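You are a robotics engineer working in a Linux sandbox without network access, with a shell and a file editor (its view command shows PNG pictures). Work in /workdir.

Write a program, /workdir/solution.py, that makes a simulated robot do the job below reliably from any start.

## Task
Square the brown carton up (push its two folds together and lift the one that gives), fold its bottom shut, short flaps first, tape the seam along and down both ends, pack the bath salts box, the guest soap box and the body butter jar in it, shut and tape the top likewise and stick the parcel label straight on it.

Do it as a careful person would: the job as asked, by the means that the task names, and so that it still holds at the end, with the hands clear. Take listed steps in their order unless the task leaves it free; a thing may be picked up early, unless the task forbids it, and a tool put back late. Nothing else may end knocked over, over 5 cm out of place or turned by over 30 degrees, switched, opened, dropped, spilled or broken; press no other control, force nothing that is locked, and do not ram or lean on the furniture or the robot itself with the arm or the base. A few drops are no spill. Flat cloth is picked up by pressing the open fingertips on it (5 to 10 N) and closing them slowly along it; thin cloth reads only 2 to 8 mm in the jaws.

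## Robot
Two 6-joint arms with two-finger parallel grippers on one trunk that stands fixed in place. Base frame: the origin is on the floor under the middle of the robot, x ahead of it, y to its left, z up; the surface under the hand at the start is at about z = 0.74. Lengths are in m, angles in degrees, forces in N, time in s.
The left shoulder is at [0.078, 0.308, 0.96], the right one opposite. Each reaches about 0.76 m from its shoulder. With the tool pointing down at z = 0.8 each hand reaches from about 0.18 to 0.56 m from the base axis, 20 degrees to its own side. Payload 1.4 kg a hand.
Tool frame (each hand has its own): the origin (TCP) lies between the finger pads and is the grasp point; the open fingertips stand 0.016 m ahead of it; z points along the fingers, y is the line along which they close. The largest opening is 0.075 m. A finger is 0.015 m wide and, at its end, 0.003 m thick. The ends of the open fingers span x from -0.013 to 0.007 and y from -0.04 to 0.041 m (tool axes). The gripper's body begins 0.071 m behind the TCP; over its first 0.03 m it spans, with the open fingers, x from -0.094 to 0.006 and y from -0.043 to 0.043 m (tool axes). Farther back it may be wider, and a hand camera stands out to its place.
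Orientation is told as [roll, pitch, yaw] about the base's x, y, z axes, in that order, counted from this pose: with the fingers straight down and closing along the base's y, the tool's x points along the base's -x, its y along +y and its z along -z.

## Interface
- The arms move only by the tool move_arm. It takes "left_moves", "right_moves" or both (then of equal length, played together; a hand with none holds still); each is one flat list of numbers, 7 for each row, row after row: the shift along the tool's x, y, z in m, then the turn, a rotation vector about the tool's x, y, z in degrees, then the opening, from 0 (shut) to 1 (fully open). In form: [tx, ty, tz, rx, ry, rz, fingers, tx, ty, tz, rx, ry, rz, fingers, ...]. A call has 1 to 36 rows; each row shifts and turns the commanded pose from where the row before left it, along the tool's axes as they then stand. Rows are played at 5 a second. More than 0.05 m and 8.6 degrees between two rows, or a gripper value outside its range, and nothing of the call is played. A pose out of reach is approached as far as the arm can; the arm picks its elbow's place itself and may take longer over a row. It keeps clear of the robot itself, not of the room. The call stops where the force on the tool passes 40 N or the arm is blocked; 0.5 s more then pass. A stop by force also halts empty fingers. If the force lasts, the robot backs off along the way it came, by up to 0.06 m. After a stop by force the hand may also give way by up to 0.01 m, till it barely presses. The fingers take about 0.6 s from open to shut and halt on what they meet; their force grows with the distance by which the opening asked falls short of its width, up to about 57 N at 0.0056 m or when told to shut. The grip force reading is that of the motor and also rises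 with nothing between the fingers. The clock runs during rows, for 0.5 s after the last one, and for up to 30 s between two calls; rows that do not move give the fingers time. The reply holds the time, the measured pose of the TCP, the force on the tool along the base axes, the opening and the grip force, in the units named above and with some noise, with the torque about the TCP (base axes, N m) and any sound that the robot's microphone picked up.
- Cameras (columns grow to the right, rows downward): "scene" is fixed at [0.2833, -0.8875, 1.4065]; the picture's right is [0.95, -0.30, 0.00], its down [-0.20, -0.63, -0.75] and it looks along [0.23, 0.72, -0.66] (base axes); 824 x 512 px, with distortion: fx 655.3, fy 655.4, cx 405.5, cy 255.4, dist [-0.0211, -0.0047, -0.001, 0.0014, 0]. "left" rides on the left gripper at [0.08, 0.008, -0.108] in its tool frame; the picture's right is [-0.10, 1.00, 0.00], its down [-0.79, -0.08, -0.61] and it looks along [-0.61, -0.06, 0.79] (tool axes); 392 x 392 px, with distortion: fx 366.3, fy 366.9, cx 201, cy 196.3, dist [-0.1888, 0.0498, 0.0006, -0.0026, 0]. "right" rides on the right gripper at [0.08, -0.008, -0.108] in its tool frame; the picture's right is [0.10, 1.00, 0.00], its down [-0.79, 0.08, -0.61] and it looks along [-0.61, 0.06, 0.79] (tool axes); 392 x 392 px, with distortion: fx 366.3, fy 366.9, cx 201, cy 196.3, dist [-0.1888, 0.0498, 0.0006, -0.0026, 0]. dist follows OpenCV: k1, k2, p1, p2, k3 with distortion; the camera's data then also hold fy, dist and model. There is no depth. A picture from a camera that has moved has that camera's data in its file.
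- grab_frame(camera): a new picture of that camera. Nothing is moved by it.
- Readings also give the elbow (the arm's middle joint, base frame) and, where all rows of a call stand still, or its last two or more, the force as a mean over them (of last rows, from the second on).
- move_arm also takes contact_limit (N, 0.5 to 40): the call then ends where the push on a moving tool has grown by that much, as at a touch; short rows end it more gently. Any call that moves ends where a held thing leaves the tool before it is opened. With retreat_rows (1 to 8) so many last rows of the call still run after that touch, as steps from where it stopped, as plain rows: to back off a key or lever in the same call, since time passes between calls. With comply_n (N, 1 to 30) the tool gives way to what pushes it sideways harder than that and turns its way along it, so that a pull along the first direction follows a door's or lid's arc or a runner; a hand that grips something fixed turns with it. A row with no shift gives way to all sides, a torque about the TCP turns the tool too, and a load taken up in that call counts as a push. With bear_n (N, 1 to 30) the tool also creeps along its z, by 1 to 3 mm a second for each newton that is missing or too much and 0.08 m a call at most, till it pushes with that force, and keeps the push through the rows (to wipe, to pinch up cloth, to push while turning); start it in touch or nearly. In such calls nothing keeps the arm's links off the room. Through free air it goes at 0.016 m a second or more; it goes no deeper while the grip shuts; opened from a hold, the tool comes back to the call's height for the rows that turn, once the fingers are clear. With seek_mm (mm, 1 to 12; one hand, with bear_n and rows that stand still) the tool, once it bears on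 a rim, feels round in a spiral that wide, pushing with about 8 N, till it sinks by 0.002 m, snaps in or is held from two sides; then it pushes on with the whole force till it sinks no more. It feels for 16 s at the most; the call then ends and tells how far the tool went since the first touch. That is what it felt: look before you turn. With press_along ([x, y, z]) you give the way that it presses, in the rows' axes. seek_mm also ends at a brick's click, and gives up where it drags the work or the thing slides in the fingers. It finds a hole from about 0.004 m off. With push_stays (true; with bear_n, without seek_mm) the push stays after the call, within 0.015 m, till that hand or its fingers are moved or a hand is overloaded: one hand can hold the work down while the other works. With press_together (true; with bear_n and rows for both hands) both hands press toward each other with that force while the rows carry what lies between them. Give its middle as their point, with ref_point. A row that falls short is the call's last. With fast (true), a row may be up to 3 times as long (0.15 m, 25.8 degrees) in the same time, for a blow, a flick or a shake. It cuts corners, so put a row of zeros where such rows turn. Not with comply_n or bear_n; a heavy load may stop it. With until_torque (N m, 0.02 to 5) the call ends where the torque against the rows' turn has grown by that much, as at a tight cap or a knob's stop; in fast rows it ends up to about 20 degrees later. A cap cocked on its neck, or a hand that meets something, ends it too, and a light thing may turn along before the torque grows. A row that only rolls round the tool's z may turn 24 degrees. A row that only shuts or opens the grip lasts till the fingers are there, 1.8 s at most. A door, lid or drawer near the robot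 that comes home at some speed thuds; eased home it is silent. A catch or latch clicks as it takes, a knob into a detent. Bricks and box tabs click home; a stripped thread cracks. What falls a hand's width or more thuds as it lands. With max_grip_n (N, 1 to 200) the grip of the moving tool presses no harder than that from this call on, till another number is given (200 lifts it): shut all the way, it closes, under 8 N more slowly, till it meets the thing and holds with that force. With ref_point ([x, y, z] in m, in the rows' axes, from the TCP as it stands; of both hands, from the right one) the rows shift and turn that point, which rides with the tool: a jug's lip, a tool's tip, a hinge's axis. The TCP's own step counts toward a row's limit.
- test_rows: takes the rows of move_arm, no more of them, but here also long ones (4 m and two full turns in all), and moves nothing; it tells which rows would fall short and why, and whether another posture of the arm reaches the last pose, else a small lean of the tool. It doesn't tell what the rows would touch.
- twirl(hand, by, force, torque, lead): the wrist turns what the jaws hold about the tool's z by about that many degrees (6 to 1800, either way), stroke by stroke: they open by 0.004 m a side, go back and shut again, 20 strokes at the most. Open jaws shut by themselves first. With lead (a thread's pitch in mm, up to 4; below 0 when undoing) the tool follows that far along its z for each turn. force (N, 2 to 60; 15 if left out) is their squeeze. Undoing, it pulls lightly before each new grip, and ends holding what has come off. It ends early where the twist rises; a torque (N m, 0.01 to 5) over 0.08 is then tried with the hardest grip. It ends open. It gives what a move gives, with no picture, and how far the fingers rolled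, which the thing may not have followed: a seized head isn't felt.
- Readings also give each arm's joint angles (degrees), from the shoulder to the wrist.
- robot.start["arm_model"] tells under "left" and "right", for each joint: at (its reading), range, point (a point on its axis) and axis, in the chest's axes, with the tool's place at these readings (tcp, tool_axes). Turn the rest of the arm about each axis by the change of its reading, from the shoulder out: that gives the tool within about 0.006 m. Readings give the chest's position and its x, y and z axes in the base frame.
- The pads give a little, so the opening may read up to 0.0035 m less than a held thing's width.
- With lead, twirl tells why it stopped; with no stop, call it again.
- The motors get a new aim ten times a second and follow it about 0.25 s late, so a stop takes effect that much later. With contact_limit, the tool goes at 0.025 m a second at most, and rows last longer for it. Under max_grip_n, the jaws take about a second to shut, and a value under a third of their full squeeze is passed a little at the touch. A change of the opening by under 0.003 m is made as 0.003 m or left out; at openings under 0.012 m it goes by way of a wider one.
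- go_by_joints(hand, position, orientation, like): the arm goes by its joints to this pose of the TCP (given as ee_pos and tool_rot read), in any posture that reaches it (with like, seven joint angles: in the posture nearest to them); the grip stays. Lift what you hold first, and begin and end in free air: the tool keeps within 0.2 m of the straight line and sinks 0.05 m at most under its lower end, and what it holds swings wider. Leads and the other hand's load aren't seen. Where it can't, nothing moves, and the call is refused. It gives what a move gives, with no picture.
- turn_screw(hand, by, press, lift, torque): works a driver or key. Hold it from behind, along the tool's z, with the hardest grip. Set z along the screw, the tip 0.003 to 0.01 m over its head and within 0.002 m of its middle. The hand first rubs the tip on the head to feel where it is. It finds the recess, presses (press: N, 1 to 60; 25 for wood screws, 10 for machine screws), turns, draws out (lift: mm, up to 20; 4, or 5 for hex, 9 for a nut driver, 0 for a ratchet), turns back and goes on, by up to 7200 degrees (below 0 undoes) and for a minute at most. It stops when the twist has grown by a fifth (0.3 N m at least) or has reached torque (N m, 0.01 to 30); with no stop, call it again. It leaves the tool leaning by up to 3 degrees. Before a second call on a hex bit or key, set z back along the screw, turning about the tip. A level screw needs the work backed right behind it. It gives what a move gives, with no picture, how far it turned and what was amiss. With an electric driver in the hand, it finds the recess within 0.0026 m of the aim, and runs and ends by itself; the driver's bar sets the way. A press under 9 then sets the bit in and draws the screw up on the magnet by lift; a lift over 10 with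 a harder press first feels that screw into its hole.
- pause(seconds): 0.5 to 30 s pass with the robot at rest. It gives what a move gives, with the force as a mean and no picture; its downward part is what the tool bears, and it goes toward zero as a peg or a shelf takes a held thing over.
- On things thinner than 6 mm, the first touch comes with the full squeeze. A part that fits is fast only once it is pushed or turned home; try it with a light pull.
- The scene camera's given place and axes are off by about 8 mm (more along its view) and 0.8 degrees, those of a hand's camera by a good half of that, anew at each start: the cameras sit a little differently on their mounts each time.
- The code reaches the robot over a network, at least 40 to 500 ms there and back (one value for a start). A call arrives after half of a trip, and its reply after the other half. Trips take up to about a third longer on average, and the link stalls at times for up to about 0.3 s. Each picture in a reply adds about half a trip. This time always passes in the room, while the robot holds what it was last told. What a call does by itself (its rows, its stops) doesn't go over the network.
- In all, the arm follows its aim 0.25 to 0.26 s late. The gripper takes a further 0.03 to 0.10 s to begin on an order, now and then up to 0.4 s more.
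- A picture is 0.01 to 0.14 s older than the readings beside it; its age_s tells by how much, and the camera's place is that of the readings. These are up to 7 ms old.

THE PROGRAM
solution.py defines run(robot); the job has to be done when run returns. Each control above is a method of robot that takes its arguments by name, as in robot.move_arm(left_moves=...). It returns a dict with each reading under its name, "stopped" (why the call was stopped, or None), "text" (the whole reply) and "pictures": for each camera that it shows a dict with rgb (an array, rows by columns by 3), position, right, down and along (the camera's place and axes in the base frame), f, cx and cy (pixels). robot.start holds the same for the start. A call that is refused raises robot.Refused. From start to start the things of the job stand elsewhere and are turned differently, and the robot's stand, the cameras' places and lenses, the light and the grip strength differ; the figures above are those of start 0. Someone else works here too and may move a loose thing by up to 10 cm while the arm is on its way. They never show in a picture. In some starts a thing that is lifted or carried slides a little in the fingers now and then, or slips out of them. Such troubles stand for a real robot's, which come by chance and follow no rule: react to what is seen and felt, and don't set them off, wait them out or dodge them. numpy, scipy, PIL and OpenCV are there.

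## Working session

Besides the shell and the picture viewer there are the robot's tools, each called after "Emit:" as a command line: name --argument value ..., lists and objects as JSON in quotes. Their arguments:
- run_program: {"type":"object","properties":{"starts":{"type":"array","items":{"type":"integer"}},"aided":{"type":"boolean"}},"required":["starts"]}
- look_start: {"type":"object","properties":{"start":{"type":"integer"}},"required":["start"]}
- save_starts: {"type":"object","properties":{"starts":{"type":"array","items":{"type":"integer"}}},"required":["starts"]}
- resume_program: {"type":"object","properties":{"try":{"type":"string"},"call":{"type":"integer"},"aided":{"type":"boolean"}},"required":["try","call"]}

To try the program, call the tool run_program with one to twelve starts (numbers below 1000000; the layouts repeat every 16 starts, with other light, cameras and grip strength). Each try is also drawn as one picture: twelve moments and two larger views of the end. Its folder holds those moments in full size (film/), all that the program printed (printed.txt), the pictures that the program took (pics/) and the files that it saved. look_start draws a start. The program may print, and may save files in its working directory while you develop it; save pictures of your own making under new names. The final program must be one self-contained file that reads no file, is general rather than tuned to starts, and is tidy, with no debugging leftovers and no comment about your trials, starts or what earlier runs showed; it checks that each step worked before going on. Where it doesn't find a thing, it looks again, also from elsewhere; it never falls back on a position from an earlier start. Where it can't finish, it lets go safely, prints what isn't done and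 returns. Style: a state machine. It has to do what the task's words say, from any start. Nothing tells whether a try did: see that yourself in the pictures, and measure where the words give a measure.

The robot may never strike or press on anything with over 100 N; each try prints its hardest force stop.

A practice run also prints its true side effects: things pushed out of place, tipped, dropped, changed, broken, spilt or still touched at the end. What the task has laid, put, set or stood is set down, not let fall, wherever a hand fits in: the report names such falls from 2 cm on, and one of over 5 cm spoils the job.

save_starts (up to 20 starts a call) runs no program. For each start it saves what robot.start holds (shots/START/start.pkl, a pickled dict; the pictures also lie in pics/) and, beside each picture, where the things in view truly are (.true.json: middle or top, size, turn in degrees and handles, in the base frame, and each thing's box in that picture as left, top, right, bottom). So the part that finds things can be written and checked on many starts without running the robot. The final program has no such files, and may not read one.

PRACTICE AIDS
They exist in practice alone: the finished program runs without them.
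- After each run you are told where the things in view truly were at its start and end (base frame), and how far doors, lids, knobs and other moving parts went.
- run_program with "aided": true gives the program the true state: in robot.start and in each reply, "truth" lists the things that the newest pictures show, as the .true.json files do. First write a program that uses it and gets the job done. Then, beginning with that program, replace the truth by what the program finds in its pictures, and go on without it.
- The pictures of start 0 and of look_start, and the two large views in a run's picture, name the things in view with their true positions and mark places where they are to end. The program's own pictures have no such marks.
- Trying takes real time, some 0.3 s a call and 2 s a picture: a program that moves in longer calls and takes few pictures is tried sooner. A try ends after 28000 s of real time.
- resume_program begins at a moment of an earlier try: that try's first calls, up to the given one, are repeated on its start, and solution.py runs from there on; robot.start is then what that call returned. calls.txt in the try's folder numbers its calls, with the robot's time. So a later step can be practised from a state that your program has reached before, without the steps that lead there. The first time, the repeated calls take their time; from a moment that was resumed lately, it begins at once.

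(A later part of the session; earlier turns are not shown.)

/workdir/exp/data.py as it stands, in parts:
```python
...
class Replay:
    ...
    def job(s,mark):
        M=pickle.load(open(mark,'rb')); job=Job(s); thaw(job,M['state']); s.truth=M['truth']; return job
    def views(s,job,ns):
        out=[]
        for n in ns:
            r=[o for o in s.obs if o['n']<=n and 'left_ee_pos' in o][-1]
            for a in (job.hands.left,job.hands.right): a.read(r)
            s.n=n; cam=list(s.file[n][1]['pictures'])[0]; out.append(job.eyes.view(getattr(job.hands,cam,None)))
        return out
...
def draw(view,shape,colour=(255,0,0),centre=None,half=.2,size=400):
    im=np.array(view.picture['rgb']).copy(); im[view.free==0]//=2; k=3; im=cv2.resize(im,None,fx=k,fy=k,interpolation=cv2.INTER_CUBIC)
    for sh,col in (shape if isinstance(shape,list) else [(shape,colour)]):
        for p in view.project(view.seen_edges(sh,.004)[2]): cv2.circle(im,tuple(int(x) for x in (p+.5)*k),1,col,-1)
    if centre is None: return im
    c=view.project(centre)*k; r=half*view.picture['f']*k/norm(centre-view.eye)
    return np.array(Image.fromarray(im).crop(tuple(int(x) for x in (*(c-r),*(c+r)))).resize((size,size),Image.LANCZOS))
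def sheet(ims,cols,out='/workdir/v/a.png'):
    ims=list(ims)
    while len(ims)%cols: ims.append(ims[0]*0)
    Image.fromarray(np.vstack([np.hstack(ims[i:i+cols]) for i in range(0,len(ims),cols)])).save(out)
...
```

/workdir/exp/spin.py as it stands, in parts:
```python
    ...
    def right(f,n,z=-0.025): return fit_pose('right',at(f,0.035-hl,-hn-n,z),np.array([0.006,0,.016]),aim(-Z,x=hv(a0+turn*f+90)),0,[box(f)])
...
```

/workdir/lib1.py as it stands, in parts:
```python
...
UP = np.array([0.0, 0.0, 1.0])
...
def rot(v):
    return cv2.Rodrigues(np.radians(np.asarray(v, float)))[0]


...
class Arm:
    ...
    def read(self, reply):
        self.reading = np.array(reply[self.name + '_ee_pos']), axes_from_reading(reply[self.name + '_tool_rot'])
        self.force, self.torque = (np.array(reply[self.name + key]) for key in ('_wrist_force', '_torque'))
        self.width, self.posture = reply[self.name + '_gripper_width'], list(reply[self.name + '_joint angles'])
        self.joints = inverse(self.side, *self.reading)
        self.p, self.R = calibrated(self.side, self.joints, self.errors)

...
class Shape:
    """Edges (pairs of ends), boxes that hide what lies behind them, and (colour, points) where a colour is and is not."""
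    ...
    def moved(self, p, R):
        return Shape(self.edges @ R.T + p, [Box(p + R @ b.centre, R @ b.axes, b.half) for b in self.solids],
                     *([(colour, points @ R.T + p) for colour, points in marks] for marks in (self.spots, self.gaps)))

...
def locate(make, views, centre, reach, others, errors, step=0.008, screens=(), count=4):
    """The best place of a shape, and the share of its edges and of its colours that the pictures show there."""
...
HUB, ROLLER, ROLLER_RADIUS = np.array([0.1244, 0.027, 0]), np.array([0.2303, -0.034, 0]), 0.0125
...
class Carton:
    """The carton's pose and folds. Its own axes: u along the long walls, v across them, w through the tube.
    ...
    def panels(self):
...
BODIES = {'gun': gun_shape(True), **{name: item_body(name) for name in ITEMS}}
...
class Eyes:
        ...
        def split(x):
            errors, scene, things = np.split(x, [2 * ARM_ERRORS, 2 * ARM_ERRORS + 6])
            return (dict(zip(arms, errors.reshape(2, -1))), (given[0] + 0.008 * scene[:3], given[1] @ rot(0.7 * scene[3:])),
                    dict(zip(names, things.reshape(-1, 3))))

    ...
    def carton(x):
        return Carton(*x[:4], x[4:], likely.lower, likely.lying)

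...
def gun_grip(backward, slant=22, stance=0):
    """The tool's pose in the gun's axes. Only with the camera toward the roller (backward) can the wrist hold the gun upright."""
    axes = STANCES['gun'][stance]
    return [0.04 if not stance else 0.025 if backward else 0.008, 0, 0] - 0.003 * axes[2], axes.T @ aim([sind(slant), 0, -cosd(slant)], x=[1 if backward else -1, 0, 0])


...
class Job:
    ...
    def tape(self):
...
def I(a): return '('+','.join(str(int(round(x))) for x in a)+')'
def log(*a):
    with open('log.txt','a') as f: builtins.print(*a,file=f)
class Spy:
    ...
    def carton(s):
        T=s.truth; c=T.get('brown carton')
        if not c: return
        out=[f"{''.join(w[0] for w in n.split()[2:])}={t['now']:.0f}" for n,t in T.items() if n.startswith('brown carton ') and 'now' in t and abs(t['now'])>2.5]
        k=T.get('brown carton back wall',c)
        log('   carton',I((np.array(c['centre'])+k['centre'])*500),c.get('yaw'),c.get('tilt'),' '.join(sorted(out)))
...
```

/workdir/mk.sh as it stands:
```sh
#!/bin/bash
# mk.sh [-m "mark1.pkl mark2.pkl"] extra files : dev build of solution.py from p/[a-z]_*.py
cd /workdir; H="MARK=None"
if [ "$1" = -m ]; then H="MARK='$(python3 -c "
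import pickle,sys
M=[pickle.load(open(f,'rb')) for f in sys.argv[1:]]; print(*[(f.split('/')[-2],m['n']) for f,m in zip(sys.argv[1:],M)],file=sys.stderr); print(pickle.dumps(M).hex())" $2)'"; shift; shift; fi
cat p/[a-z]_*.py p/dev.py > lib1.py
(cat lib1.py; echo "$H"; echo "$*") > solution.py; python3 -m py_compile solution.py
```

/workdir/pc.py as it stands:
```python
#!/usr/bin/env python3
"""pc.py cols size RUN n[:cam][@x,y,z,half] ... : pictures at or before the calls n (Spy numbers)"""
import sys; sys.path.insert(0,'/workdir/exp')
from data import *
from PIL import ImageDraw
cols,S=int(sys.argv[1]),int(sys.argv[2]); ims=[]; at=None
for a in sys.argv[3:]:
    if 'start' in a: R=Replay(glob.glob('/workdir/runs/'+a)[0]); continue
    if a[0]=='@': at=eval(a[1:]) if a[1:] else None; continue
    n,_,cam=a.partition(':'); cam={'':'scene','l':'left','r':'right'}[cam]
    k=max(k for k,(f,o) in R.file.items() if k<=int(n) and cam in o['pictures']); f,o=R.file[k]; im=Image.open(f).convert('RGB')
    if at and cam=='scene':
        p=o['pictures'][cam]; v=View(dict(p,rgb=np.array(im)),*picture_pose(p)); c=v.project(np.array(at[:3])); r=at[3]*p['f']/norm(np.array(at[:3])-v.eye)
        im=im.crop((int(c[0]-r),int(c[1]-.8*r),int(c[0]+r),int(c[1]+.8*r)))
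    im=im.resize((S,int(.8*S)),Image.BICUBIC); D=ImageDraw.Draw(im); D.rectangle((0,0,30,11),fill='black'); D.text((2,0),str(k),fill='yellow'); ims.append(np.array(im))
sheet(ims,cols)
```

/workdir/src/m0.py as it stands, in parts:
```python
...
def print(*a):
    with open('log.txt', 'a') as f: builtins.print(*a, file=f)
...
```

```bash
cd /workdir && for r in 118_start25 118_start27 118_start16; do grep -B2 HELD runs/$r/log.txt | grep "^#" | cut -d' ' -f1 | tr '\n' ' '; echo; done; cat p/f_eyes.py | sed -n 1,200p
```

```text
#281 #282 #357 #358 #434 #435 
#282 #283 #397 #398 #857 #858 #972 #973 
#281 #282 #397 #398 #736 #737 #851 #852 
# ---------------------------------------------------------------- looking

USUAL_POSTURES = np.array([(20.0, 20, 85, 70, 90, 0), (45.0, 45, 70, 45, 90, 0), (-10.0, 30, 90, 55, 90, 0)])


def picture_pose(picture):
    left, _, right = np.linalg.svd(np.column_stack([picture[key] for key in ('right', 'down', 'along')]))
    return np.array(picture['position'], float), left @ right


class Eyes:
    def __init__(self, hands):
        self.hands, self.random = hands, np.random.default_rng(0)
        self.scene = self.given = picture_pose(hands.robot.start['pictures']['scene'])
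        self.mounts, self.errors = {}, np.zeros(2 * ARM_ERRORS + 6)
        for arm in (hands.left, hands.right):
            (eye, axes), (p, R) = picture_pose(hands.robot.start['pictures'][arm.name]), arm.reading
            self.mounts[arm] = (R.T @ (eye - p), R.T @ axes)

    def camera(self, arm, p, R):
        return p + R @ self.mounts[arm][0], R @ self.mounts[arm][1]

    def view(self, arm=None):
        """A new picture from this arm's camera, or from the scene camera."""
        name = arm.name if arm else 'scene'
        picture = self.hands.robot.grab_frame(camera=name)['pictures'][name]
        view = View(picture, *(self.camera(arm, arm.p, arm.R) if arm else self.scene))
        view.arm, view.joints = arm, arm and arm.joints
        for each in (self.hands.left, self.hands.right):
            parts = arm_parts(each.side, each.p, each.R, each.width / 0.075)
            for points, radius in parts[:3] if each is arm else parts:
                view.cover(points, radius + (0 if each is arm else 0.008))
        return view

    def viewpoints(self, arm, target, boxes, distances=(0.33, 0.5), lowest=45, facing=UP):
        """Rows of joint angles at which the arm is clear and its camera has the target, which faces it, above the fingertips."""
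        count = 6000
        turns = self.random.uniform((0, 0, 0), (360, 90 - lowest, 360), (count, 3))
        axes = Rotation.from_euler('ZYZ', turns, degrees=True).as_matrix() @ DOWN
        axes = axes[axes[:, :, 2] @ facing < -0.5]
        eyes = target - axes @ unit([0, -0.1, 1]) * self.random.uniform(*distances, (len(axes), 1))
        R = axes @ self.mounts[arm][1].T
        joints = inverse(arm.side, eyes - R @ self.mounts[arm][0], R)
        joints = joints[slack(joints).min(1) > 9][:400]
        return joints[clearance(arm.side, joints, arm.shape(1.0), boxes, self.hands.other(arm).balls()).min(1) > 0.035]

    def go_to(self, arm, joints, boxes):
        places, axes, _ = forward(arm.side, joints)
        arm.trim = np.zeros(6)
        self.hands.go(arm, self.hands.route(arm, (places[0], axes[0], 1.0), boxes))
        arm.idle = True

    def look(self, target, boxes, arms, spread=(0.1, 0.12, 0.05), **options):
        """Pictures from the scene camera and from these hands, which go where they hide little of the target."""
        points, eyes = target + grid(1, 1, depth=True) * spread, [self.scene[0]]
        for arm in arms:
            rows = self.viewpoints(arm, target, boxes, **options)
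            if not len(rows):
                continue
            cost = np.linalg.norm((rows - arm.joints) * JOINT_WEIGHTS, axis=1) + 4 * np.maximum(rows[:, 0] - 25, 0)
            cost += 400 * sum(shadow(arm.side, rows, eye, points) for eye in eyes)
            other = self.hands.other(arm)
            if len(eyes) > 1 or len(arms) == 1:
                cost += [400 * shadow(other.side, other.joints, self.camera(arm, p, R)[0], points)[0]
                         for p, R in zip(*forward(arm.side, rows)[:2])]
            for row in rows[cost.argsort()[:4]]:
                with contextlib.suppress(NoWay):
                    self.go_to(arm, row, boxes)
                    break
            eyes.append(self.camera(arm, arm.p, arm.R)[0])
        return self.glance(*arms)

    def glance(self, *arms):
        self.hands.wait(0.5)
        return [self.view(arm) for arm in (None, *arms)]

    def views_round(self, arm, targets, boxes, **options):
        """One picture of each target, from postures that differ as much as they can."""
        chosen, views = [], []
        for target in targets:
            rows = self.viewpoints(arm, target, boxes, **options)
            if len(rows):
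                gaps = [np.linalg.norm((rows - other) * JOINT_WEIGHTS, axis=1) for other in chosen or [arm.joints]]
                chosen.append(rows[np.min(gaps, 0).argmax() if chosen else gaps[0].argmin()])
        while chosen:
            joints = chosen.pop(np.linalg.norm((chosen - arm.joints) * JOINT_WEIGHTS, axis=1).argmin())
            with contextlib.suppress(NoWay):
                self.go_to(arm, joints, boxes)
                self.hands.wait(0.5)
                views.append(self.view(arm))
        return views

    def fit_mount(self, arm, views):
        """Place the camera on its hand by the fingers, which alone stay sharp in the mean of its pictures."""
        mean = View(dict(views[0].picture, rgb=np.mean([view.picture['rgb'] for view in views], 0)), *self.mounts[arm])
        shifts = grid(0.016, 0.002, depth=True)
        eye = mean.eye - shifts[mean.score(fingers_shape(), shifts, 0.002).argmax()]
        eye, share = refine(lambda x: (fingers_shape(), [(x, mean.axes)]), eye, near(eye, 0.005), [mean], (2, 1.2, 0.8, 0.8))
        if share > 0.7:
            self.mounts[arm] = (eye, mean.axes)

    def calibrate(self, views, places, rough=False):
        """Fit the arms' errors, the scene camera and the things' places together, so that all pictures agree."""
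        arms, names, given = (self.hands.left, self.hands.right), list(places), self.given

        def split(x):
            errors, scene, things = np.split(x, [2 * ARM_ERRORS, 2 * ARM_ERRORS + 6])
            return (dict(zip(arms, errors.reshape(2, -1))), (given[0] + 0.008 * scene[:3], given[1] @ rot(0.7 * scene[3:])),
                    dict(zip(names, things.reshape(-1, 3))))

        def model(x):
            errors, scene, things = split(x)
            return together(things), [self.camera(view.arm, *calibrated(view.arm.side, view.joints, errors[view.arm]))
                                      if view.arm else scene for view in views]

        def prior(x):
            """All errors are small, and those at the fingertips are some millimetres."""
            tips = [calibrated(arm.side, joints, errors)[0] - forward(arm.side, joints)[0][0]
                    for arm, errors in split(x)[0].items() for joints in USUAL_POSTURES]
            return np.concatenate([x[:len(self.errors)], np.ravel(tips) / 0.008, stay(x[len(self.errors):])])

        x = np.concatenate([self.errors, *places.values()])
        stay = near(x[len(self.errors):], np.tile([0.03, 0.03, 8], len(names)))
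        for view, pose in zip(views, model(x)[1]):
            view.eye, view.axes = pose
        if rough:
            matches = [(view, view.match(together({name: line_up(name, places[name], view) for name in names}), 6))
                       for view in views]
            for _ in range(2):
                x = adjust(model, x, prior, matches, [30, 15, 8, 4, 3, 3])
        x, share = refine(model, x, prior, views, (6, 4, 3) if rough else (5, 3, 2, 2))
        errors, self.scene, things = split(x)
        self.errors = x[:len(self.errors)]
        for arm in arms:
            arm.correct(errors[arm])
        places.update(things)
        return share


def together(places):
    return sum((SHAPES[name].placed(*place) for name, place in places.items()), Shape())


def line_up(name, place, view):
    """Where a thing shows in a picture whose camera is not calibrated yet; out of the way if it hardly shows."""
    shape = SHAPES[name].placed(*place)
    if view.lookup(view.free, view.project(shape.edges[:, 0])).mean() < 0.3:
        return place + [0, 5, 0]
    return search(lambda x: SHAPES[name].placed(*x), [view], place, 0.066, place[2] + np.arange(-9, 10, 3)[:, None], 0.006)[0][1]


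def showing(views, place, least=0.5):
    """The views that show the table round this place, the clearest first."""
    points = np.array([*place[:2], TABLE + 0.02]) + grid(0.1, 0.05)
    shares = {view: view.lookup(view.free, view.project(points)).mean() for view in views}
    return sorted((view for view in views if shares[view] > least), key=lambda view: -shares[view])


def find(name, views, centre, reach, step=0.006, screens=()):
    yaws = {'jar': [0], 'label': range(-50, 51, 10), 'leaflet': range(-30, 31, 5), 'gun': range(-180, 180, 8),
            'flat': range(-135, -44, 3)}.get(name, range(0, 180, 5))
    return locate(lambda x: SHAPES[name].placed(*x), views, centre, reach, [[yaw] for yaw in yaws], (0.02, 0.02, 10), step, screens)


def find_fallen(name, views, centre, reach, screens=()):
    """The place and the stance of a thing that may lie in any way; an item may also be tilted on the tray's rim."""
    shapes, flat = [resting(name, stance) for stance in range(len(STANCES[name]))], 0.01 if name == 'gun' else 1

    def make(x):
        tilt = rot([*x[4:6], 0])
        return shapes[round(x[3])].moved((TABLE + x[6]) * UP - TABLE * tilt[:, 2], tilt).placed(*x[:3])

    others = [(yaw, stance, 0, 0, 0) for stance in range(len(shapes)) for yaw in range(-180, 180, 10)]
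    x, *quality = locate(make, views, centre, reach, others, (0.02, 0.02, 10, 1, 8 * flat, 8 * flat, 0.005 * flat), 0.01, screens, 10)
    return x[:3], round(x[3]), *quality


def find_carton(views, likely, reach, turns, skews=None):
    """The carton that fits the pictures best among those that stand or lie like the likely one, and how well it does."""
    def carton(x):
        return Carton(*x[:4], x[4:], likely.lower, likely.lying)

    def support(x, seen, flap=None):
        shape = carton(x).shape(flap)
        return sum(view.support(shape) for view in seen)

    def best_of(tries):
        fits = [refine_place(lambda x: carton(x).shape(), x, [0.02, 0.02, 5, 5, 5, 5, 5, 5], views) for x in tries]
        return max(fits, key=lambda fit: support(fit[0], fit[2]))

    others = [(likely.yaw + turn, skew, *likely.flaps) for turn in turns for skew in skews or [likely.skew]]
    first, _, aligned = best_of(x for _, x in search(lambda x: carton(x).shape(), views, likely.place, reach, others, 0.008)[:5])
    x = first
    for flap in () if likely.lying else (0, 2, 1, 3):
        tries = [np.where(np.arange(8) == 4 + flap, angle, x) for angle in range(-12, 93, 4)]
        x = max(tries, key=lambda x: support(x, aligned, flap) - 0.2 * abs(x[4 + flap] - likely.flaps[flap]))
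    x, share, aligned = best_of([x for x in (x, first) if min(x[[4, 6]]) < 62] + [np.array([*first[:3], 90, 90, 90, 90, 90])])
    return carton(x), support(x, aligned), share
```

```bash
cd /workdir && cat p/d_vision.py
```

```text
# ---------------------------------------------------------------- fitting shapes to pictures

COLOURS = {  # hue and its spread, range of saturation, range of value
    'white': (0, 180, 0, 0.17, 0.62, 1),
    'print': (0, 180, 0, 0.17, 0.3, 1),
    'paper': (0, 180, 0, 0.24, 0.45, 1),
    'dark': (0, 180, 0, 1, 0, 0.42),
    'teal': (180, 17, 0.28, 1, 0.2, 1),
    'purple': (274, 24, 0.2, 1, 0.2, 1),
    'pink': (340, 35, 0.14, 1, 0.12, 1),
    'green': (121, 41, 0.09, 0.45, 0.15, 0.85),
    'blue': (218, 20, 0.25, 1, 0.2, 1),
    'orange': (30, 12, 0.6, 1, 0.25, 1),
}


class Shape:
    """Edges (pairs of ends), boxes that hide what lies behind them, and (colour, points) where a colour is and is not."""

    def __init__(self, edges=(), solids=(), spots=(), gaps=()):
        self.edges, self.solids, self.spots, self.gaps = np.reshape(edges, (-1, 2, 3)), list(solids), list(spots), list(gaps)

    def __add__(self, other):
        return Shape(np.concatenate([self.edges, other.edges]), self.solids + other.solids, self.spots + other.spots,
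                     self.gaps + other.gaps)

    def moved(self, p, R):
        return Shape(self.edges @ R.T + p, [Box(p + R @ b.centre, R @ b.axes, b.half) for b in self.solids],
                     *([(colour, points @ R.T + p) for colour, points in marks] for marks in (self.spots, self.gaps)))

    def placed(self, x, y, yaw):
        return self.moved(np.array([x, y, 0]), rot(yaw * UP))

    def samples(self, spacing):
        """For points along the edges: which edge, and how far along it."""
        lengths = np.linalg.norm(self.edges[:, 1] - self.edges[:, 0], axis=1)
        counts = np.ceil(lengths / spacing).astype(int)
        which = np.repeat(np.arange(len(counts)), counts)
        return which, (np.arange(len(which)) - np.repeat(np.cumsum(counts) - counts, counts) + 0.5) / counts[which]

    def points(self, which, shares):
        return self.edges[which, 0] + shares[:, None] * (self.edges[which, 1] - self.edges[which, 0])

    def hides(self, eye, points):
        hidden = np.zeros(len(points), bool)
        for box in self.solids:
            start, rays = (eye - box.centre) @ box.axes, (points - eye) @ box.axes + 1e-9
            crossings = (np.array([-1, 1])[:, None, None] * np.maximum(box.half - 0.0008, 2e-4) - start) / rays
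            enters, leaves = crossings.min(0).max(1), crossings.max(0).min(1)
            hidden |= (enters < leaves) & (enters < 0.998) & (leaves > 0)
        return hidden


class View:
    def __init__(self, picture, eye, axes):
        self.picture, self.eye, self.axes, self.arm = picture, eye, axes, None
        self.rgb = cv2.GaussianBlur(np.asarray(picture['rgb'], np.float32), (0, 0), 0.7)
        self.tone = np.sqrt(self.rgb + 10)
        self.free = np.zeros(self.rgb.shape[:2], np.uint8)
        self.free[3:-3, 3:-3] = 1
        self.maps = {}

    def project(self, points, pose=None):
        eye, axes = pose or (self.eye, self.axes)
        local, lens = (points - eye) @ axes, self.picture
        x, y = (local[..., i] / np.maximum(local[..., 2], 1e-3) for i in (0, 1))
        k1, k2, p1, p2 = lens['dist'][:4]
        r2 = np.minimum(x * x + y * y, 1.2)
        k = 1 + k1 * r2 + k2 * r2 * r2
        return np.stack([lens['cx'] + lens['f'] * (x * k + 2 * p1 * x * y + p2 * (r2 + 2 * x * x)),
                         lens['cy'] + lens['fy'] * (y * k + 2 * p2 * x * y + p1 * (r2 + 2 * y * y))], -1)

    def cover(self, points, radius):
        """Leave out the part of the picture that this convex piece of the robot takes up."""
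        points = np.concatenate([points + share * (points[:, None] - points) for share in (0, 0.25, 0.5)]).reshape(-1, 3)
        local = (points - self.eye) @ self.axes
        ahead = (local[:, 2] > 0.025) & (np.abs(local[:, :2]).max(1) < 1.3 * local[:, 2])
        if ahead.any():
            ring = np.array([heading(a) for a in range(0, 360, 45)]) @ self.axes.T
            pixels = self.project((points[ahead, None] + radius * ring).reshape(-1, 3))
            cv2.fillConvexPoly(self.free, cv2.convexHull(pixels.astype(np.int32)), 0)

    def lookup(self, image, pixels):
        columns, rows = (np.clip(pixels[..., i] + 0.5, 0, image.shape[1 - i] - 1).astype(int) for i in (0, 1))
        return image[rows, columns]

    def evidence(self, kind, blur):
        """A colour's map, or for 'edge' one whose complex values hold twice the gradient's angle."""
        if (kind, blur) not in self.maps:
            if kind == 'edge':
                gx, gy = (cv2.Sobel(self.tone, cv2.CV_32F, *order) / 8 for order in ((1, 0), (0, 1)))
                image = np.dstack([(gx * gx - gy * gy).sum(2), 2 * (gx * gy).sum(2)])
                image /= np.linalg.norm(image, axis=2, keepdims=True) + 0.1
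                image *= self.free[..., None]
                image = cv2.GaussianBlur(image, (0, 0), blur) - cv2.GaussianBlur(image, (0, 0), 4 * blur)
                image = (image[..., 0] + 1j * image[..., 1]) * math.hypot(1, blur / 1.2)
            else:
                hue, spread, palest, fullest, darkest, lightest = COLOURS[kind]
                h, s, v = cv2.split(cv2.cvtColor(np.minimum(self.rgb / 255, 1), cv2.COLOR_RGB2HSV))
                image = (np.abs(wrap(h - hue)) <= spread) & (palest <= s) & (s <= fullest) & (darkest <= v) & (v <= lightest)
                image = cv2.GaussianBlur(image.astype(np.float32), (0, 0), blur) - 0.35
            self.maps[kind, blur] = image * self.free
        return self.maps[kind, blur]

    def redness(self, points, shape):
        """The log of red over blue at each point; not a number where it does not show."""
        pixels = self.project(points)
        red, _, blue = self.lookup(cv2.GaussianBlur(self.rgb, (0, 0), 1), pixels).T + 4
        return np.where((self.lookup(self.free, pixels) > 0) & ~shape.hides(self.eye, points), np.log(red / blue), np.nan)

    def seen_edges(self, shape, spacing):
        which, shares = shape.samples(spacing)
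        keep = ~shape.hides(self.eye, shape.points(which, shares))
        which, shares = which[keep], shares[keep]
        points = shape.points(which, shares)
        along = self.project(shape.points(which, shares + 0.01)) - self.project(points)
        return which, shares, points, along / (np.linalg.norm(along, axis=1, keepdims=True) + 1e-9)

    def score(self, shape, shifts, step):
        """How well the shape fits the picture when moved by each of the shifts."""
        _, _, points, along = self.seen_edges(shape, max(2 * step, 0.008))
        blur = max(1, round(0.5 * step * self.picture['f'] / norm(shape.edges.mean((0, 1)) - self.eye)))
        found = self.lookup(self.evidence('edge', blur), self.project(points + shifts[:, None]))
        total = -(found @ (along[:, 0] - 1j * along[:, 1]) ** 2).real * max(2 * step, 0.008) / 0.01
        for colour, spots in shape.spots:
            spots = spots[~shape.hides(self.eye, spots)]
            found = self.lookup(self.evidence(colour, blur), self.project(spots + shifts[:, None]))
            total += found.sum(1) * (0.6 if colour in ('white', 'print', 'dark') else 2)
        for colour, spots in shape.gaps:
            spots = spots[~shape.hides(self.eye, spots + 0.3 * (spots - self.eye))]
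            total -= 4 * self.lookup(self.evidence(colour, blur), self.project(spots + shifts[:, None])).clip(min=0).sum(1)
        return total

    def colours(self, shape):
        """For each of the shape's spots that shows: whether it has its colour."""
        found = [self.lookup(self.evidence(colour, 1), self.project(spots[~shape.hides(self.eye, spots)]))
                 for colour, spots in shape.spots]
        return [value > 0 for values in found for value in values if value]

    def profiles(self, pixels, along, offsets):
        """The tone across an edge at each of its pixels, as a mean over a short stretch of it."""
        lines = pixels[:, None] + offsets[:, None] * (along[:, ::-1] * [1, -1])[:, None]
        return np.mean([cv2.remap(self.tone, (lines + k * along[:, None]).astype(np.float32), None, cv2.INTER_LINEAR)
                        for k in (-4, -2, 0, 2, 4)], 0)

    def support(self, shape):
        """What speaks for the shape's edges, less what speaks against them."""
        _, _, pixels, along = self.free_edges(shape, 0.008)
        if not len(pixels):
            return 0.0
        profile = self.profiles(pixels, along, np.arange(-2, 3.0))
        return (np.minimum(np.linalg.norm(profile[:, 2:] - profile[:, :-2], axis=-1).max(1), 2) / 2 - 0.4).sum()

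    def free_edges(self, shape, spacing):
        which, shares, points, along = self.seen_edges(shape, spacing)
        pixels = self.project(points)
        keep = self.lookup(self.free, pixels) > 0
        return which[keep], shares[keep], pixels[keep], along[keep]

    def match(self, shape, reach):
        """The picture's edge next to each visible point of the shape's edges, sought `reach` pixels across it, or more when near."""
        which, shares, pixels, along = self.free_edges(shape, 0.005)
        zoom = np.clip(0.33 / norm(shape.edges.mean((0, 1)) - self.eye), 1, 2.5)
        reach = round(4 * zoom * reach) / 4
        across, offsets = along[:, ::-1] * [1, -1], np.arange(-reach - 1.25, reach + 1.3, 0.25)
        if not len(pixels):
            return which, shares, pixels, across, np.zeros(0, bool)
        profile = self.profiles(pixels, along, offsets)
        slope, offsets = np.linalg.norm(profile[:, 8:] - profile[:, :-8], axis=-1), offsets[5:-5]
        peaks = slope[:, 1:-1] * (slope[:, 1:-1] >= np.maximum(slope[:, 2:], slope[:, :-2]))
        best = (np.sqrt(peaks) * np.exp(-0.5 * (offsets / reach) ** 2)).argmax(1)
        return which, shares, pixels + offsets[best, None] * across, across / zoom, peaks[np.arange(len(best)), best] > 0.45


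def grid(reach, step, depth=0):
    steps = np.arange(-round(reach / step), round(reach / step) + 1) * step
    return np.array([(x, y, z) for x in steps for y in steps for z in (steps if depth else [0])])


def near(likely, errors):
    return lambda x: (x - likely) / errors


def adjust(model, x, prior, matches, tolerances):
    """Change x so that the edges of model(x) = (shape, views' poses) fall on their matches and prior(x) stays small."""
    def misses(x):
        shape, poses = model(x)
        return np.concatenate([((view.project(shape.points(which, shares), pose) - pixels) * across)[strong].sum(1)
                               for (view, (which, shares, pixels, across, strong)), pose in zip(matches, poses)]
                              + [prior(x)])

    trust = np.concatenate([np.full(m[4].sum(), 30 / max(m[4].sum(), 60)) for _, m in matches])
    miss, change = misses(x), np.zeros(len(x))
    slopes = np.column_stack([(misses(x + step) - miss) / 1e-5 for step in 1e-5 * np.eye(len(x))])
    for tolerance in tolerances:
        weights = np.ones(len(miss))
        weights[:len(trust)] = trust / (1 + ((miss + slopes @ change)[:len(trust)] / tolerance) ** 2)
        change = -np.linalg.solve(slopes.T * weights @ slopes, slopes.T * weights @ miss)
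    return x + change


def refine(model, x, prior, views, reaches=(5, 3, 2, 2)):
    """Match and adjust in turn. Gives x and the share of the edges that fit."""
    for reach in (*reaches, 0):
        shape, poses = model(x)
        for view, pose in zip(views, poses):
            view.eye, view.axes = pose
        matches = [(view, view.match(shape, reach or 1.5)) for view in views]
        if reach:
            x = adjust(model, x, prior, matches, [reach, reach / 2, reach / 3, reach / 3])
    strong = np.concatenate([match[4] for _, match in matches])
    return x, strong.sum() / max(len(strong), 0.3 * len(shape.samples(0.005)[0]))


def refine_place(make, x, errors, views):
    """Refine the place of the shape make(x), with each camera a little free. Also gives the views as they then stand."""
    def model(z):
        return make(z[:len(x)]), [(view.eye + shift, view.axes) for view, shift in zip(views, z[len(x):].reshape(-1, 3))]

    z, aligned = np.concatenate([x, np.zeros(3 * len(views))]), [copy.copy(view) for view in views]
    errors = np.concatenate([errors, np.repeat([0.004 if view.arm else 0.002 for view in views], 3)])
    z, share = refine(model, z, near(z, errors), aligned)
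    return z[:len(x)], share, aligned


def search(make, views, centre, reach, others, step):
    """Places (x, y and one of `others`) of the shape make(place) round the centre, with their scores, best first."""
    shifts, found = grid(reach, step), []
    for other in others:
        shape = make(np.array([*centre[:2], *other], float))
        scores = sum(view.score(shape, shifts, step) for view in views)
        for _ in range(3):
            best = scores.argmax()
            found.append((scores[best], np.array([*(centre[:2] + shifts[best, :2]), *other], float)))
            scores[np.linalg.norm(shifts - shifts[best], axis=1) < 3.5 * step] = -np.inf
    return sorted(found, key=lambda pair: -pair[0])


def locate(make, views, centre, reach, others, errors, step=0.008, screens=(), count=4):
    """The best place of a shape, and the share of its edges and of its colours that the pictures show there."""
    def shape(x):
        return make(x) + Shape(solids=screens)

    fits = [refine_place(shape, x, errors, views) for _, x in search(shape, views, centre, reach, others, step)[:count]]
    place, share, views = max(fits, key=lambda fit: sum(view.score(shape(fit[0]), np.zeros((1, 3)), 0.003)[0] for view in fit[2]))
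    colours = [right for view in views for right in view.colours(shape(place))]
    return place, share, np.mean(colours) if colours else float(not make(place).spots)
```

```bash
cd /workdir && python3 -W ignore pc.py 4 400 118_start25 285:l 361:l 438:l 285 118_start27 286:l 861:l 286 861 118_start16 285:l 740:l 285 740
```

```text
(no output)
```

View /workdir/v/a.png

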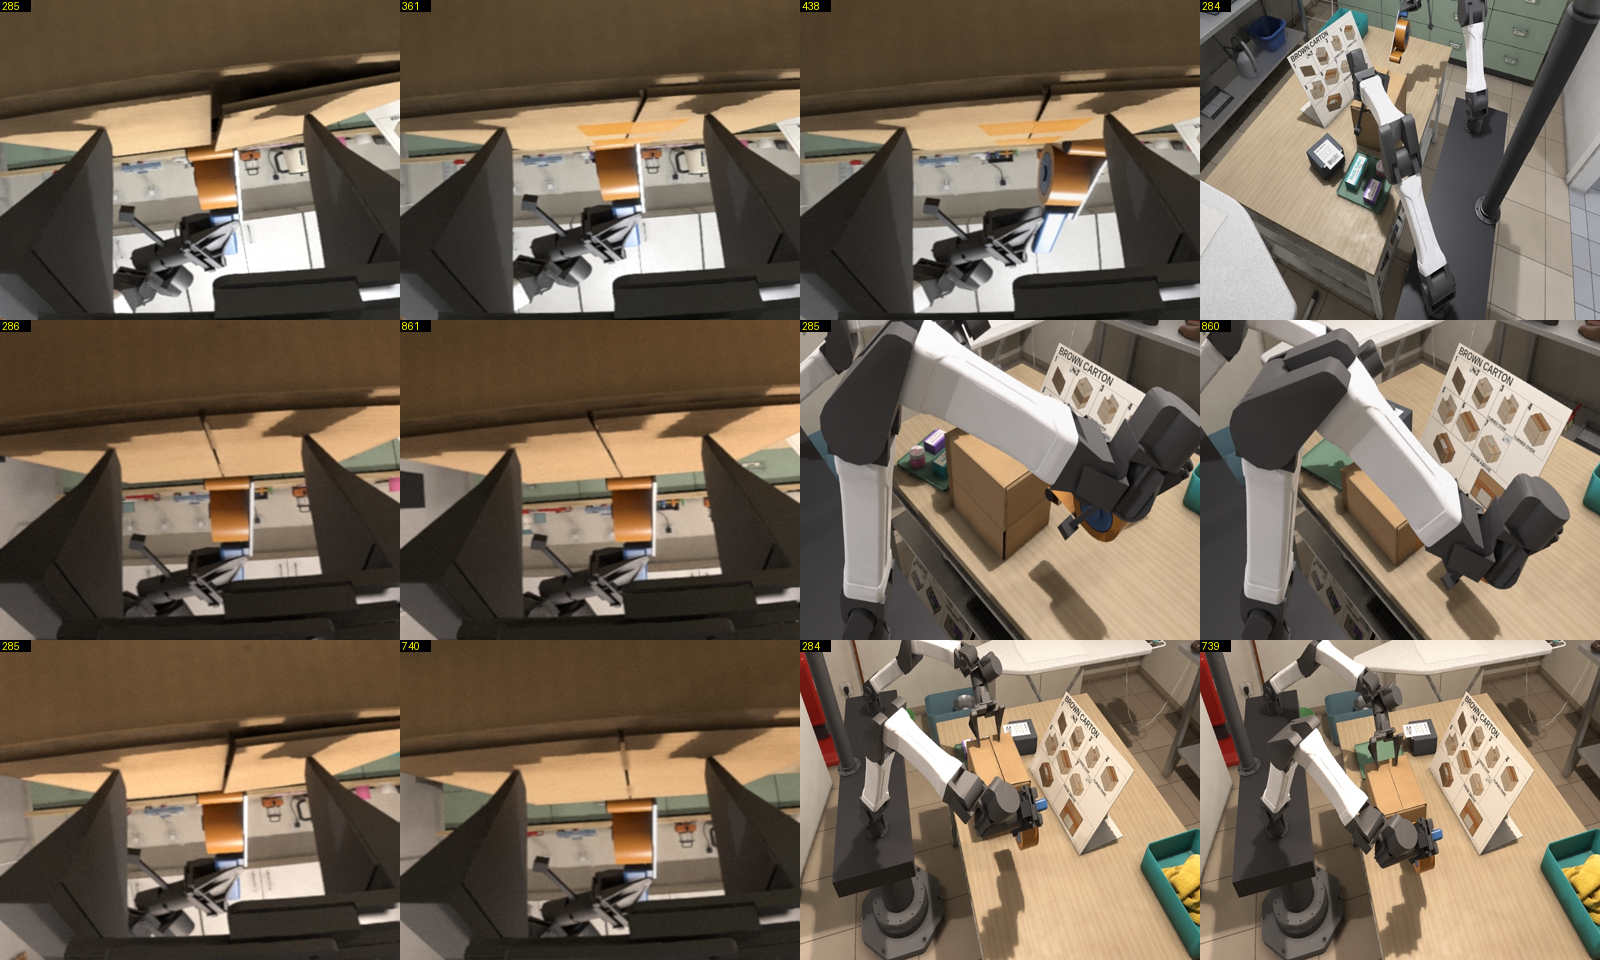

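```bash
cd /workdir && cat exp/data.py exp/ff.py
```

```text
"""views at the marks that follow a look"""
import sys,glob,os,json; sys.path.insert(0,'/workdir'); sys.path.insert(0,'/workdir/exp')
from lib1 import *
import lib1
from PIL import Image
def stream(f):
    out=[]
    with open(f,'rb') as h:
        while True:
            try: out.append(pickle.load(h))
            except EOFError: return out
class Replay:
    def __init__(s,d):
        s.d=d; s.obs=stream(d+'/obs.pkl'); g=[o for o in s.obs if o['call']=='grab_frame']
        fs=sorted(glob.glob(d+'/pics/*.png'),key=lambda f:int(os.path.basename(f).split('_')[0]))[-len(g):]
        s.file={o['n']:(f,o) for f,o in zip(fs,g)}
        s.start=dict(next(o for o in s.obs if 'left_ee_pos' in o),pictures={c:dict(position=[0,0,0],right=[1,0,0],down=[0,1,0],along=[0,0,1]) for c in('scene','left','right')})
    def grab_frame(s,camera):
        f,o=s.file[s.n]; assert f.endswith(camera+'.png'),(f,camera)
        return dict(pictures={camera:dict(o['pictures'][camera],rgb=np.array(Image.open(f).convert('RGB')))})
    def job(s,mark):
        M=pickle.load(open(mark,'rb')); job=Job(s); thaw(job,M['state']); s.truth=M['truth']; return job
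    def views(s,job,ns):
        out=[]
        for n in ns:
            r=[o for o in s.obs if o['n']<=n and 'left_ee_pos' in o][-1]
            for a in (job.hands.left,job.hands.right): a.read(r)
            s.n=n; cam=list(s.file[n][1]['pictures'])[0]; out.append(job.eyes.view(getattr(job.hands,cam,None)))
        return out
def looks(pattern):
    for d in sorted(glob.glob('/workdir/runs/'+pattern)):
        if not os.path.exists(d+'/looks.pkl'): continue
        R=Replay(d); marks=sorted((pickle.load(open(m,'rb'))['n'],m) for m in glob.glob(d+'/mark_*.pkl'))
        for L in stream(d+'/looks.pkl'):
            if L['tag']=='gun': continue
            job=R.job(min(marks,key=lambda m:abs(m[0]-L['n']))[1]); C=Carton(0,0,0); c=L['carton']; C=Carton(*c['place'][:2],c['yaw'],c['skew'],[90]*4 if min(c['flaps'])>84 else c['flaps'],c['lower'],c['lying'])
            ns=[n for n in sorted(R.file) if n<=L['n']][-3:]; job.bench.places=L['places']
            yield os.path.basename(d),L['tag'],job,C,R.views(job,ns)
def draw(view,shape,colour=(255,0,0),centre=None,half=.2,size=400):
    im=np.array(view.picture['rgb']).copy(); im[view.free==0]//=2; k=3; im=cv2.resize(im,None,fx=k,fy=k,interpolation=cv2.INTER_CUBIC)
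    for sh,col in (shape if isinstance(shape,list) else [(shape,colour)]):
        for p in view.project(view.seen_edges(sh,.004)[2]): cv2.circle(im,tuple(int(x) for x in (p+.5)*k),1,col,-1)
    if centre is None: return im
    c=view.project(centre)*k; r=half*view.picture['f']*k/norm(centre-view.eye)
    return np.array(Image.fromarray(im).crop(tuple(int(x) for x in (*(c-r),*(c+r)))).resize((size,size),Image.LANCZOS))
def sheet(ims,cols,out='/workdir/v/a.png'):
    ims=list(ims)
    while len(ims)%cols: ims.append(ims[0]*0)
    Image.fromarray(np.vstack([np.hstack(ims[i:i+cols]) for i in range(0,len(ims),cols)])).save(out)
def judged(pattern,states=None):
    """(run, state, job, views) at each mark that follows a judge"""
    for d in sorted(glob.glob('/workdir/runs/'+pattern)):
        R=Replay(d); ms=sorted(glob.glob(d+'/mark_*-*.pkl'))
        for a,m in zip(ms,ms[1:]):
            name=m.split('-')[-1][:-4]; n=int(m.split('mark_')[-1][:4])
            if a.endswith('judge.pkl') and (not states or name in states):
                job=R.job(m); yield os.path.basename(d),n,name,job,R.views(job,[k for k in sorted(R.file) if k<=n][-3:])
"""ff.py RUN name: the fallen-thing fits in all looks of a run; a sheet of some"""
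from data import *
import time
def groups(R,a,b):
    G=[]
    for k in [k for k in sorted(R.file) if a<k<=b]:
        if G and k==G[-1][-1]+1: G[-1].append(k)
        else: G.append([k])
    return G
def fits(run,name,a,b,mark=None,every=1):
    d='/workdir/runs/'+run; R=Replay(d); ms=sorted(glob.glob(d+'/mark_*-*.pkl')); job=R.job(mark or ms[0]); R.drift=job.hands.robot.drift
    for g in [g for g in groups(R,a,b) if len(g)>1][::every]:
        T={t['name']:t for o in R.obs if o['n']<=g[-1] for t in o.get('truth') or []}; t=T[TN[name]]; c=ours(R,t['centre']); views=R.views(job,g[:3]); t0=time.time()
        p,st,*q=find_fallen(name,views,c+[.03,-.04,0],.16+.09*(name=='gun'),job.bench.carton.panels())
        sh=resting(name,st).placed(*p); mine=on_table(p)+rot(p[2]*UP)@STANCES[name][st]@([.0885,.017,0] if name=='gun' else [0,0,0])
        print(g[0],len(g),name,'st',st,I((mine-c)[:2]*1000),'yaw',round(p[2]),'true',round(t['yaw']+R.drift[2]),'tilt',t['tilt'],I(np.array(q)*100),'%.0fs'%(time.time()-t0))
        yield views,sh,c
if __name__=='__main__':
    run,name,a,b,*e=sys.argv[1:]; ims=[]
    for views,sh,c in fits(run,name,int(a),int(b),every=int(e[0]) if e else 1): ims+=[draw(v,sh,centre=c,half=.17 if name=='gun' else .08,size=330) for v in views[-2:]]
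    sheet(ims[:8],4)
```

```bash
cd /workdir && ./mk.sh "" && cat > exp/gh.py <<'EOF'
"""the gun in the hand, seen from the left hand"""
from data import *
import re,time
def gun_in_hand(bench,views,carton):
    right,(p,R)=bench.hands.right,bench.grip
    def axes(x): return right.R@R.T@rot([0,x[2],0])
    def make(x): return BODIES['gun'].moved(right.p-axes(x)@p+[*x[:2],0],axes(x))
    x,*q=locate(make,views,np.zeros(2),.008,[[s] for s in range(-9,37,3)],(.004,.004,10),.004,carton.panels())
    return x,q,make(x),((axes(x)-axes([0,0,0]))@(ROLLER-p)+[*x[:2],0])@carton.v,((axes(x)-axes([0,0,0]))@(ROLLER-p))@carton.v
ims=[]
for d in sorted(sum((glob.glob('/workdir/runs/'+a) for a in sys.argv[1:]),[])):
    R=Replay(d); L=open(d+'/log.txt').read().split('== ')
    for blk in L:
        if not blk.startswith('tape') or 'HELD' not in blk: continue
        n0=int(blk.split()[1]); job=R.job(glob.glob(d+f'/mark_{n0:04d}-tape.pkl')[0]); b=job.bench; b.grip=gun_grip(True)
        ns=[int(re.findall(r'^#(\d+)',part,re.M)[-1]) for part in (blk[:blk.index('HELD')].rsplit('CONFIRM',1)[0],blk[:blk.index('HELD')])]
        r=re.findall(r'roller (\([^)]*\)) true(\([^)]*\)) lean -?\d+ pitch (-?\d+)',blk); bias=np.median([eval(t)[1]-eval(e)[1] for e,t,_ in r[:6]]) if r else np.nan
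        out=f'{d[-11:]} {n0} true bias {bias:.0f} pitch {r[0][2] if r else ""} |'
        for n in ns:
            ks=[k for k in sorted(R.file) if k>n][:2]; views=R.views(job,ks); c=b.carton if n==ns[0] else Carton(*b.carton.place[:2],b.carton.yaw,90,[90]*4,b.carton.lower)
            x,q,sh,lat,lat2=gun_in_hand(b,views,c); out+=f' sag {x[2]:.1f} lat {lat*1000:.0f}/{lat2*1000:.0f} q{I(np.array(q)*100)} |'
            if abs(bias)>7 and len(ims)<8: ims.append(draw(views[1],sh+Shape(solids=c.panels()),centre=b.hands.right.p-.05*UP,half=.17,size=380))
        print(out,flush=True)
sheet(ims,4)
EOF
time python3 -W ignore exp/gh.py "118_start2[2579]" "118_start1[67]" "111_start1[014]"
```

```text
111_start10 268 true bias -26 pitch 1 | sag 0.9 lat 7/3 q(78,64) | sag 0.1 lat 6/0 q(74,52) |
111_start10 348 true bias -32 pitch -0 | sag 0.7 lat 9/2 q(75,43) | sag 0.7 lat 10/2 q(72,35) |
111_start10 429 true bias 4 pitch 1 | sag 0.9 lat 9/3 q(76,64) | sag 1.1 lat 4/4 q(76,57) |
111_start10 534 true bias 0 pitch 1 | sag -0.0 lat 5/-0 q(74,37) | sag 0.2 lat 3/1 q(80,63) |
111_start10 881 true bias 4 pitch 1 | sag 1.0 lat 7/3 q(82,39) | sag 1.6 lat 3/5 q(85,60) |
111_start10 986 true bias 2 pitch 1 | sag 1.6 lat 10/5 q(74,36) | sag 0.5 lat 5/2 q(80,59) |
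111_start11 267 true bias 10 pitch 4 | sag 3.8 lat 14/13 q(87,32) | sag 3.2 lat 11/11 q(93,40) |
111_start11 371 true bias 12 pitch 4 | sag 4.2 lat 16/14 q(83,47) | sag 3.6 lat 14/12 q(92,39) |
111_start11 743 true bias 1 pitch 1 | sag 2.4 lat 4/8 q(85,53) | sag 1.4 lat 2/5 q(90,42) |
111_start14 243 true bias 3 pitch 1 | sag 0.2 lat -4/1 q(59,59) | sag 3.6 lat 5/12 q(72,51) |
111_start14 356 true bias 8 pitch 5 | sag 3.5 lat 12/12 q(51,55) | sag 1.3 lat 13/4 q(66,61) |
111_start14 763 true bias 21 pitch 5 | sag 5.7 lat 22/19 q(66,50) | sag 5.1 lat 17/17 q(76,51) |
111_start14 828 true bias 4 pitch 1 | sag 3.3 lat 8/11 q(65,53) | sag 2.4 lat 1/8 q(71,61) |
118_start16 247 true bias -4 pitch 2 | sag 1.2 lat 2/4 q(79,32) | sag -1.4 lat -2/-5 q(69,46) |
118_start16 363 true bias -6 pitch 2 | sag 3.0 lat 3/10 q(78,38) | sag 2.7 lat 3/9 q(80,20) |
118_start16 702 true bias -3 pitch 2 | sag 2.5 lat 4/8 q(79,36) | sag -0.1 lat -0/-0 q(70,52) |
118_start16 817 true bias -4 pitch 1 | sag 1.2 lat 2/4 q(78,33) | sag -1.6 lat -6/-5 q(78,48) |
118_start17 279 true bias -0 pitch 0 | sag 2.0 lat 1/7 q(92,54) | sag -0.2 lat -0/-1 q(84,42) |
118_start17 396 true bias 6 pitch 3 | sag 3.4 lat 7/11 q(87,31) | sag 1.9 lat 5/6 q(87,18) |
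118_start17 732 true bias 2 pitch 1 | sag 1.7 lat 2/6 q(94,50) | sag -1.8 lat -2/-6 q(80,45) |
118_start17 846 true bias 1 pitch 1 | sag 2.0 lat 1/7 q(92,50) | sag 1.1 lat -3/3 q(80,25) |
118_start22 271 true bias nan pitch  | sag 1.6 lat 2/5 q(89,46) | sag 1.6 lat 0/5 q(78,38) |
118_start22 326 true bias 2 pitch 1 | sag 1.8 lat 1/6 q(84,44) | sag -0.2 lat -1/-1 q(80,47) |
118_start22 449 true bias 16 pitch 3 | sag 5.8 lat 17/19 q(86,35) | sag 4.8 lat 17/16 q(86,31) |
118_start22 521 true bias -5 pitch -2 | sag 1.4 lat 2/5 q(88,34) | sag 0.5 lat 0/2 q(85,43) |
118_start22 591 true bias 0 pitch 1 | sag 2.2 lat 2/7 q(84,32) | sag 1.6 lat 1/5 q(84,38) |
118_start22 978 true bias 2 pitch 1 | sag 0.4 lat 1/1 q(86,38) | sag -0.4 lat -1/-1 q(79,43) |
118_start22 1102 true bias 0 pitch 1 | sag 0.5 lat -1/2 q(85,36) | sag -0.3 lat -2/-1 q(76,42) |
118_start25 246 true bias -2 pitch 1 | sag 2.1 lat 3/7 q(86,43) | sag 0.9 lat 2/3 q(87,41) |
118_start25 323 true bias -9 pitch -1 | sag -0.3 lat -2/-1 q(86,44) | sag -2.0 lat -5/-7 q(86,37) |
118_start25 399 true bias 70 pitch 10 | sag 30.8 lat 104/98 q(52,33) | sag 29.8 lat 100/95 q(52,15) |
118_start27 248 true bias 2 pitch 1 | sag 2.4 lat 3/8 q(82,21) | sag 1.9 lat 3/6 q(82,31) |
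118_start27 363 true bias -1 pitch 1 | sag 1.3 lat 4/4 q(84,16) | sag -3.1 lat -6/-10 q(70,33) |
118_start27 822 true bias 4 pitch 1 | sag 2.1 lat 8/7 q(78,35) | sag 0.4 lat 3/1 q(80,38) |
118_start27 938 true bias 1 pitch 1 | sag 2.4 lat 4/8 q(81,41) | sag -1.4 lat -6/-5 q(74,33) |
118_start29 310 true bias -7 pitch 1 | sag 2.9 lat 3/10 q(64,30) | sag 0.7 lat -4/2 q(77,19) |
118_start29 428 true bias 14 pitch 5 | sag 3.7 lat 10/12 q(58,40) | sag 4.2 lat 9/14 q(75,36) |
118_start29 791 true bias -4 pitch 0 | sag 2.0 lat -2/7 q(80,51) | sag 0.8 lat -6/3 q(71,38) |
118_start29 913 true bias -2 pitch 1 | sag 4.2 lat 5/14 q(57,29) | sag 1.5 lat -1/5 q(72,33) |
real	0m41.504s
user	1m6.031s
sys	0m0.326s
```

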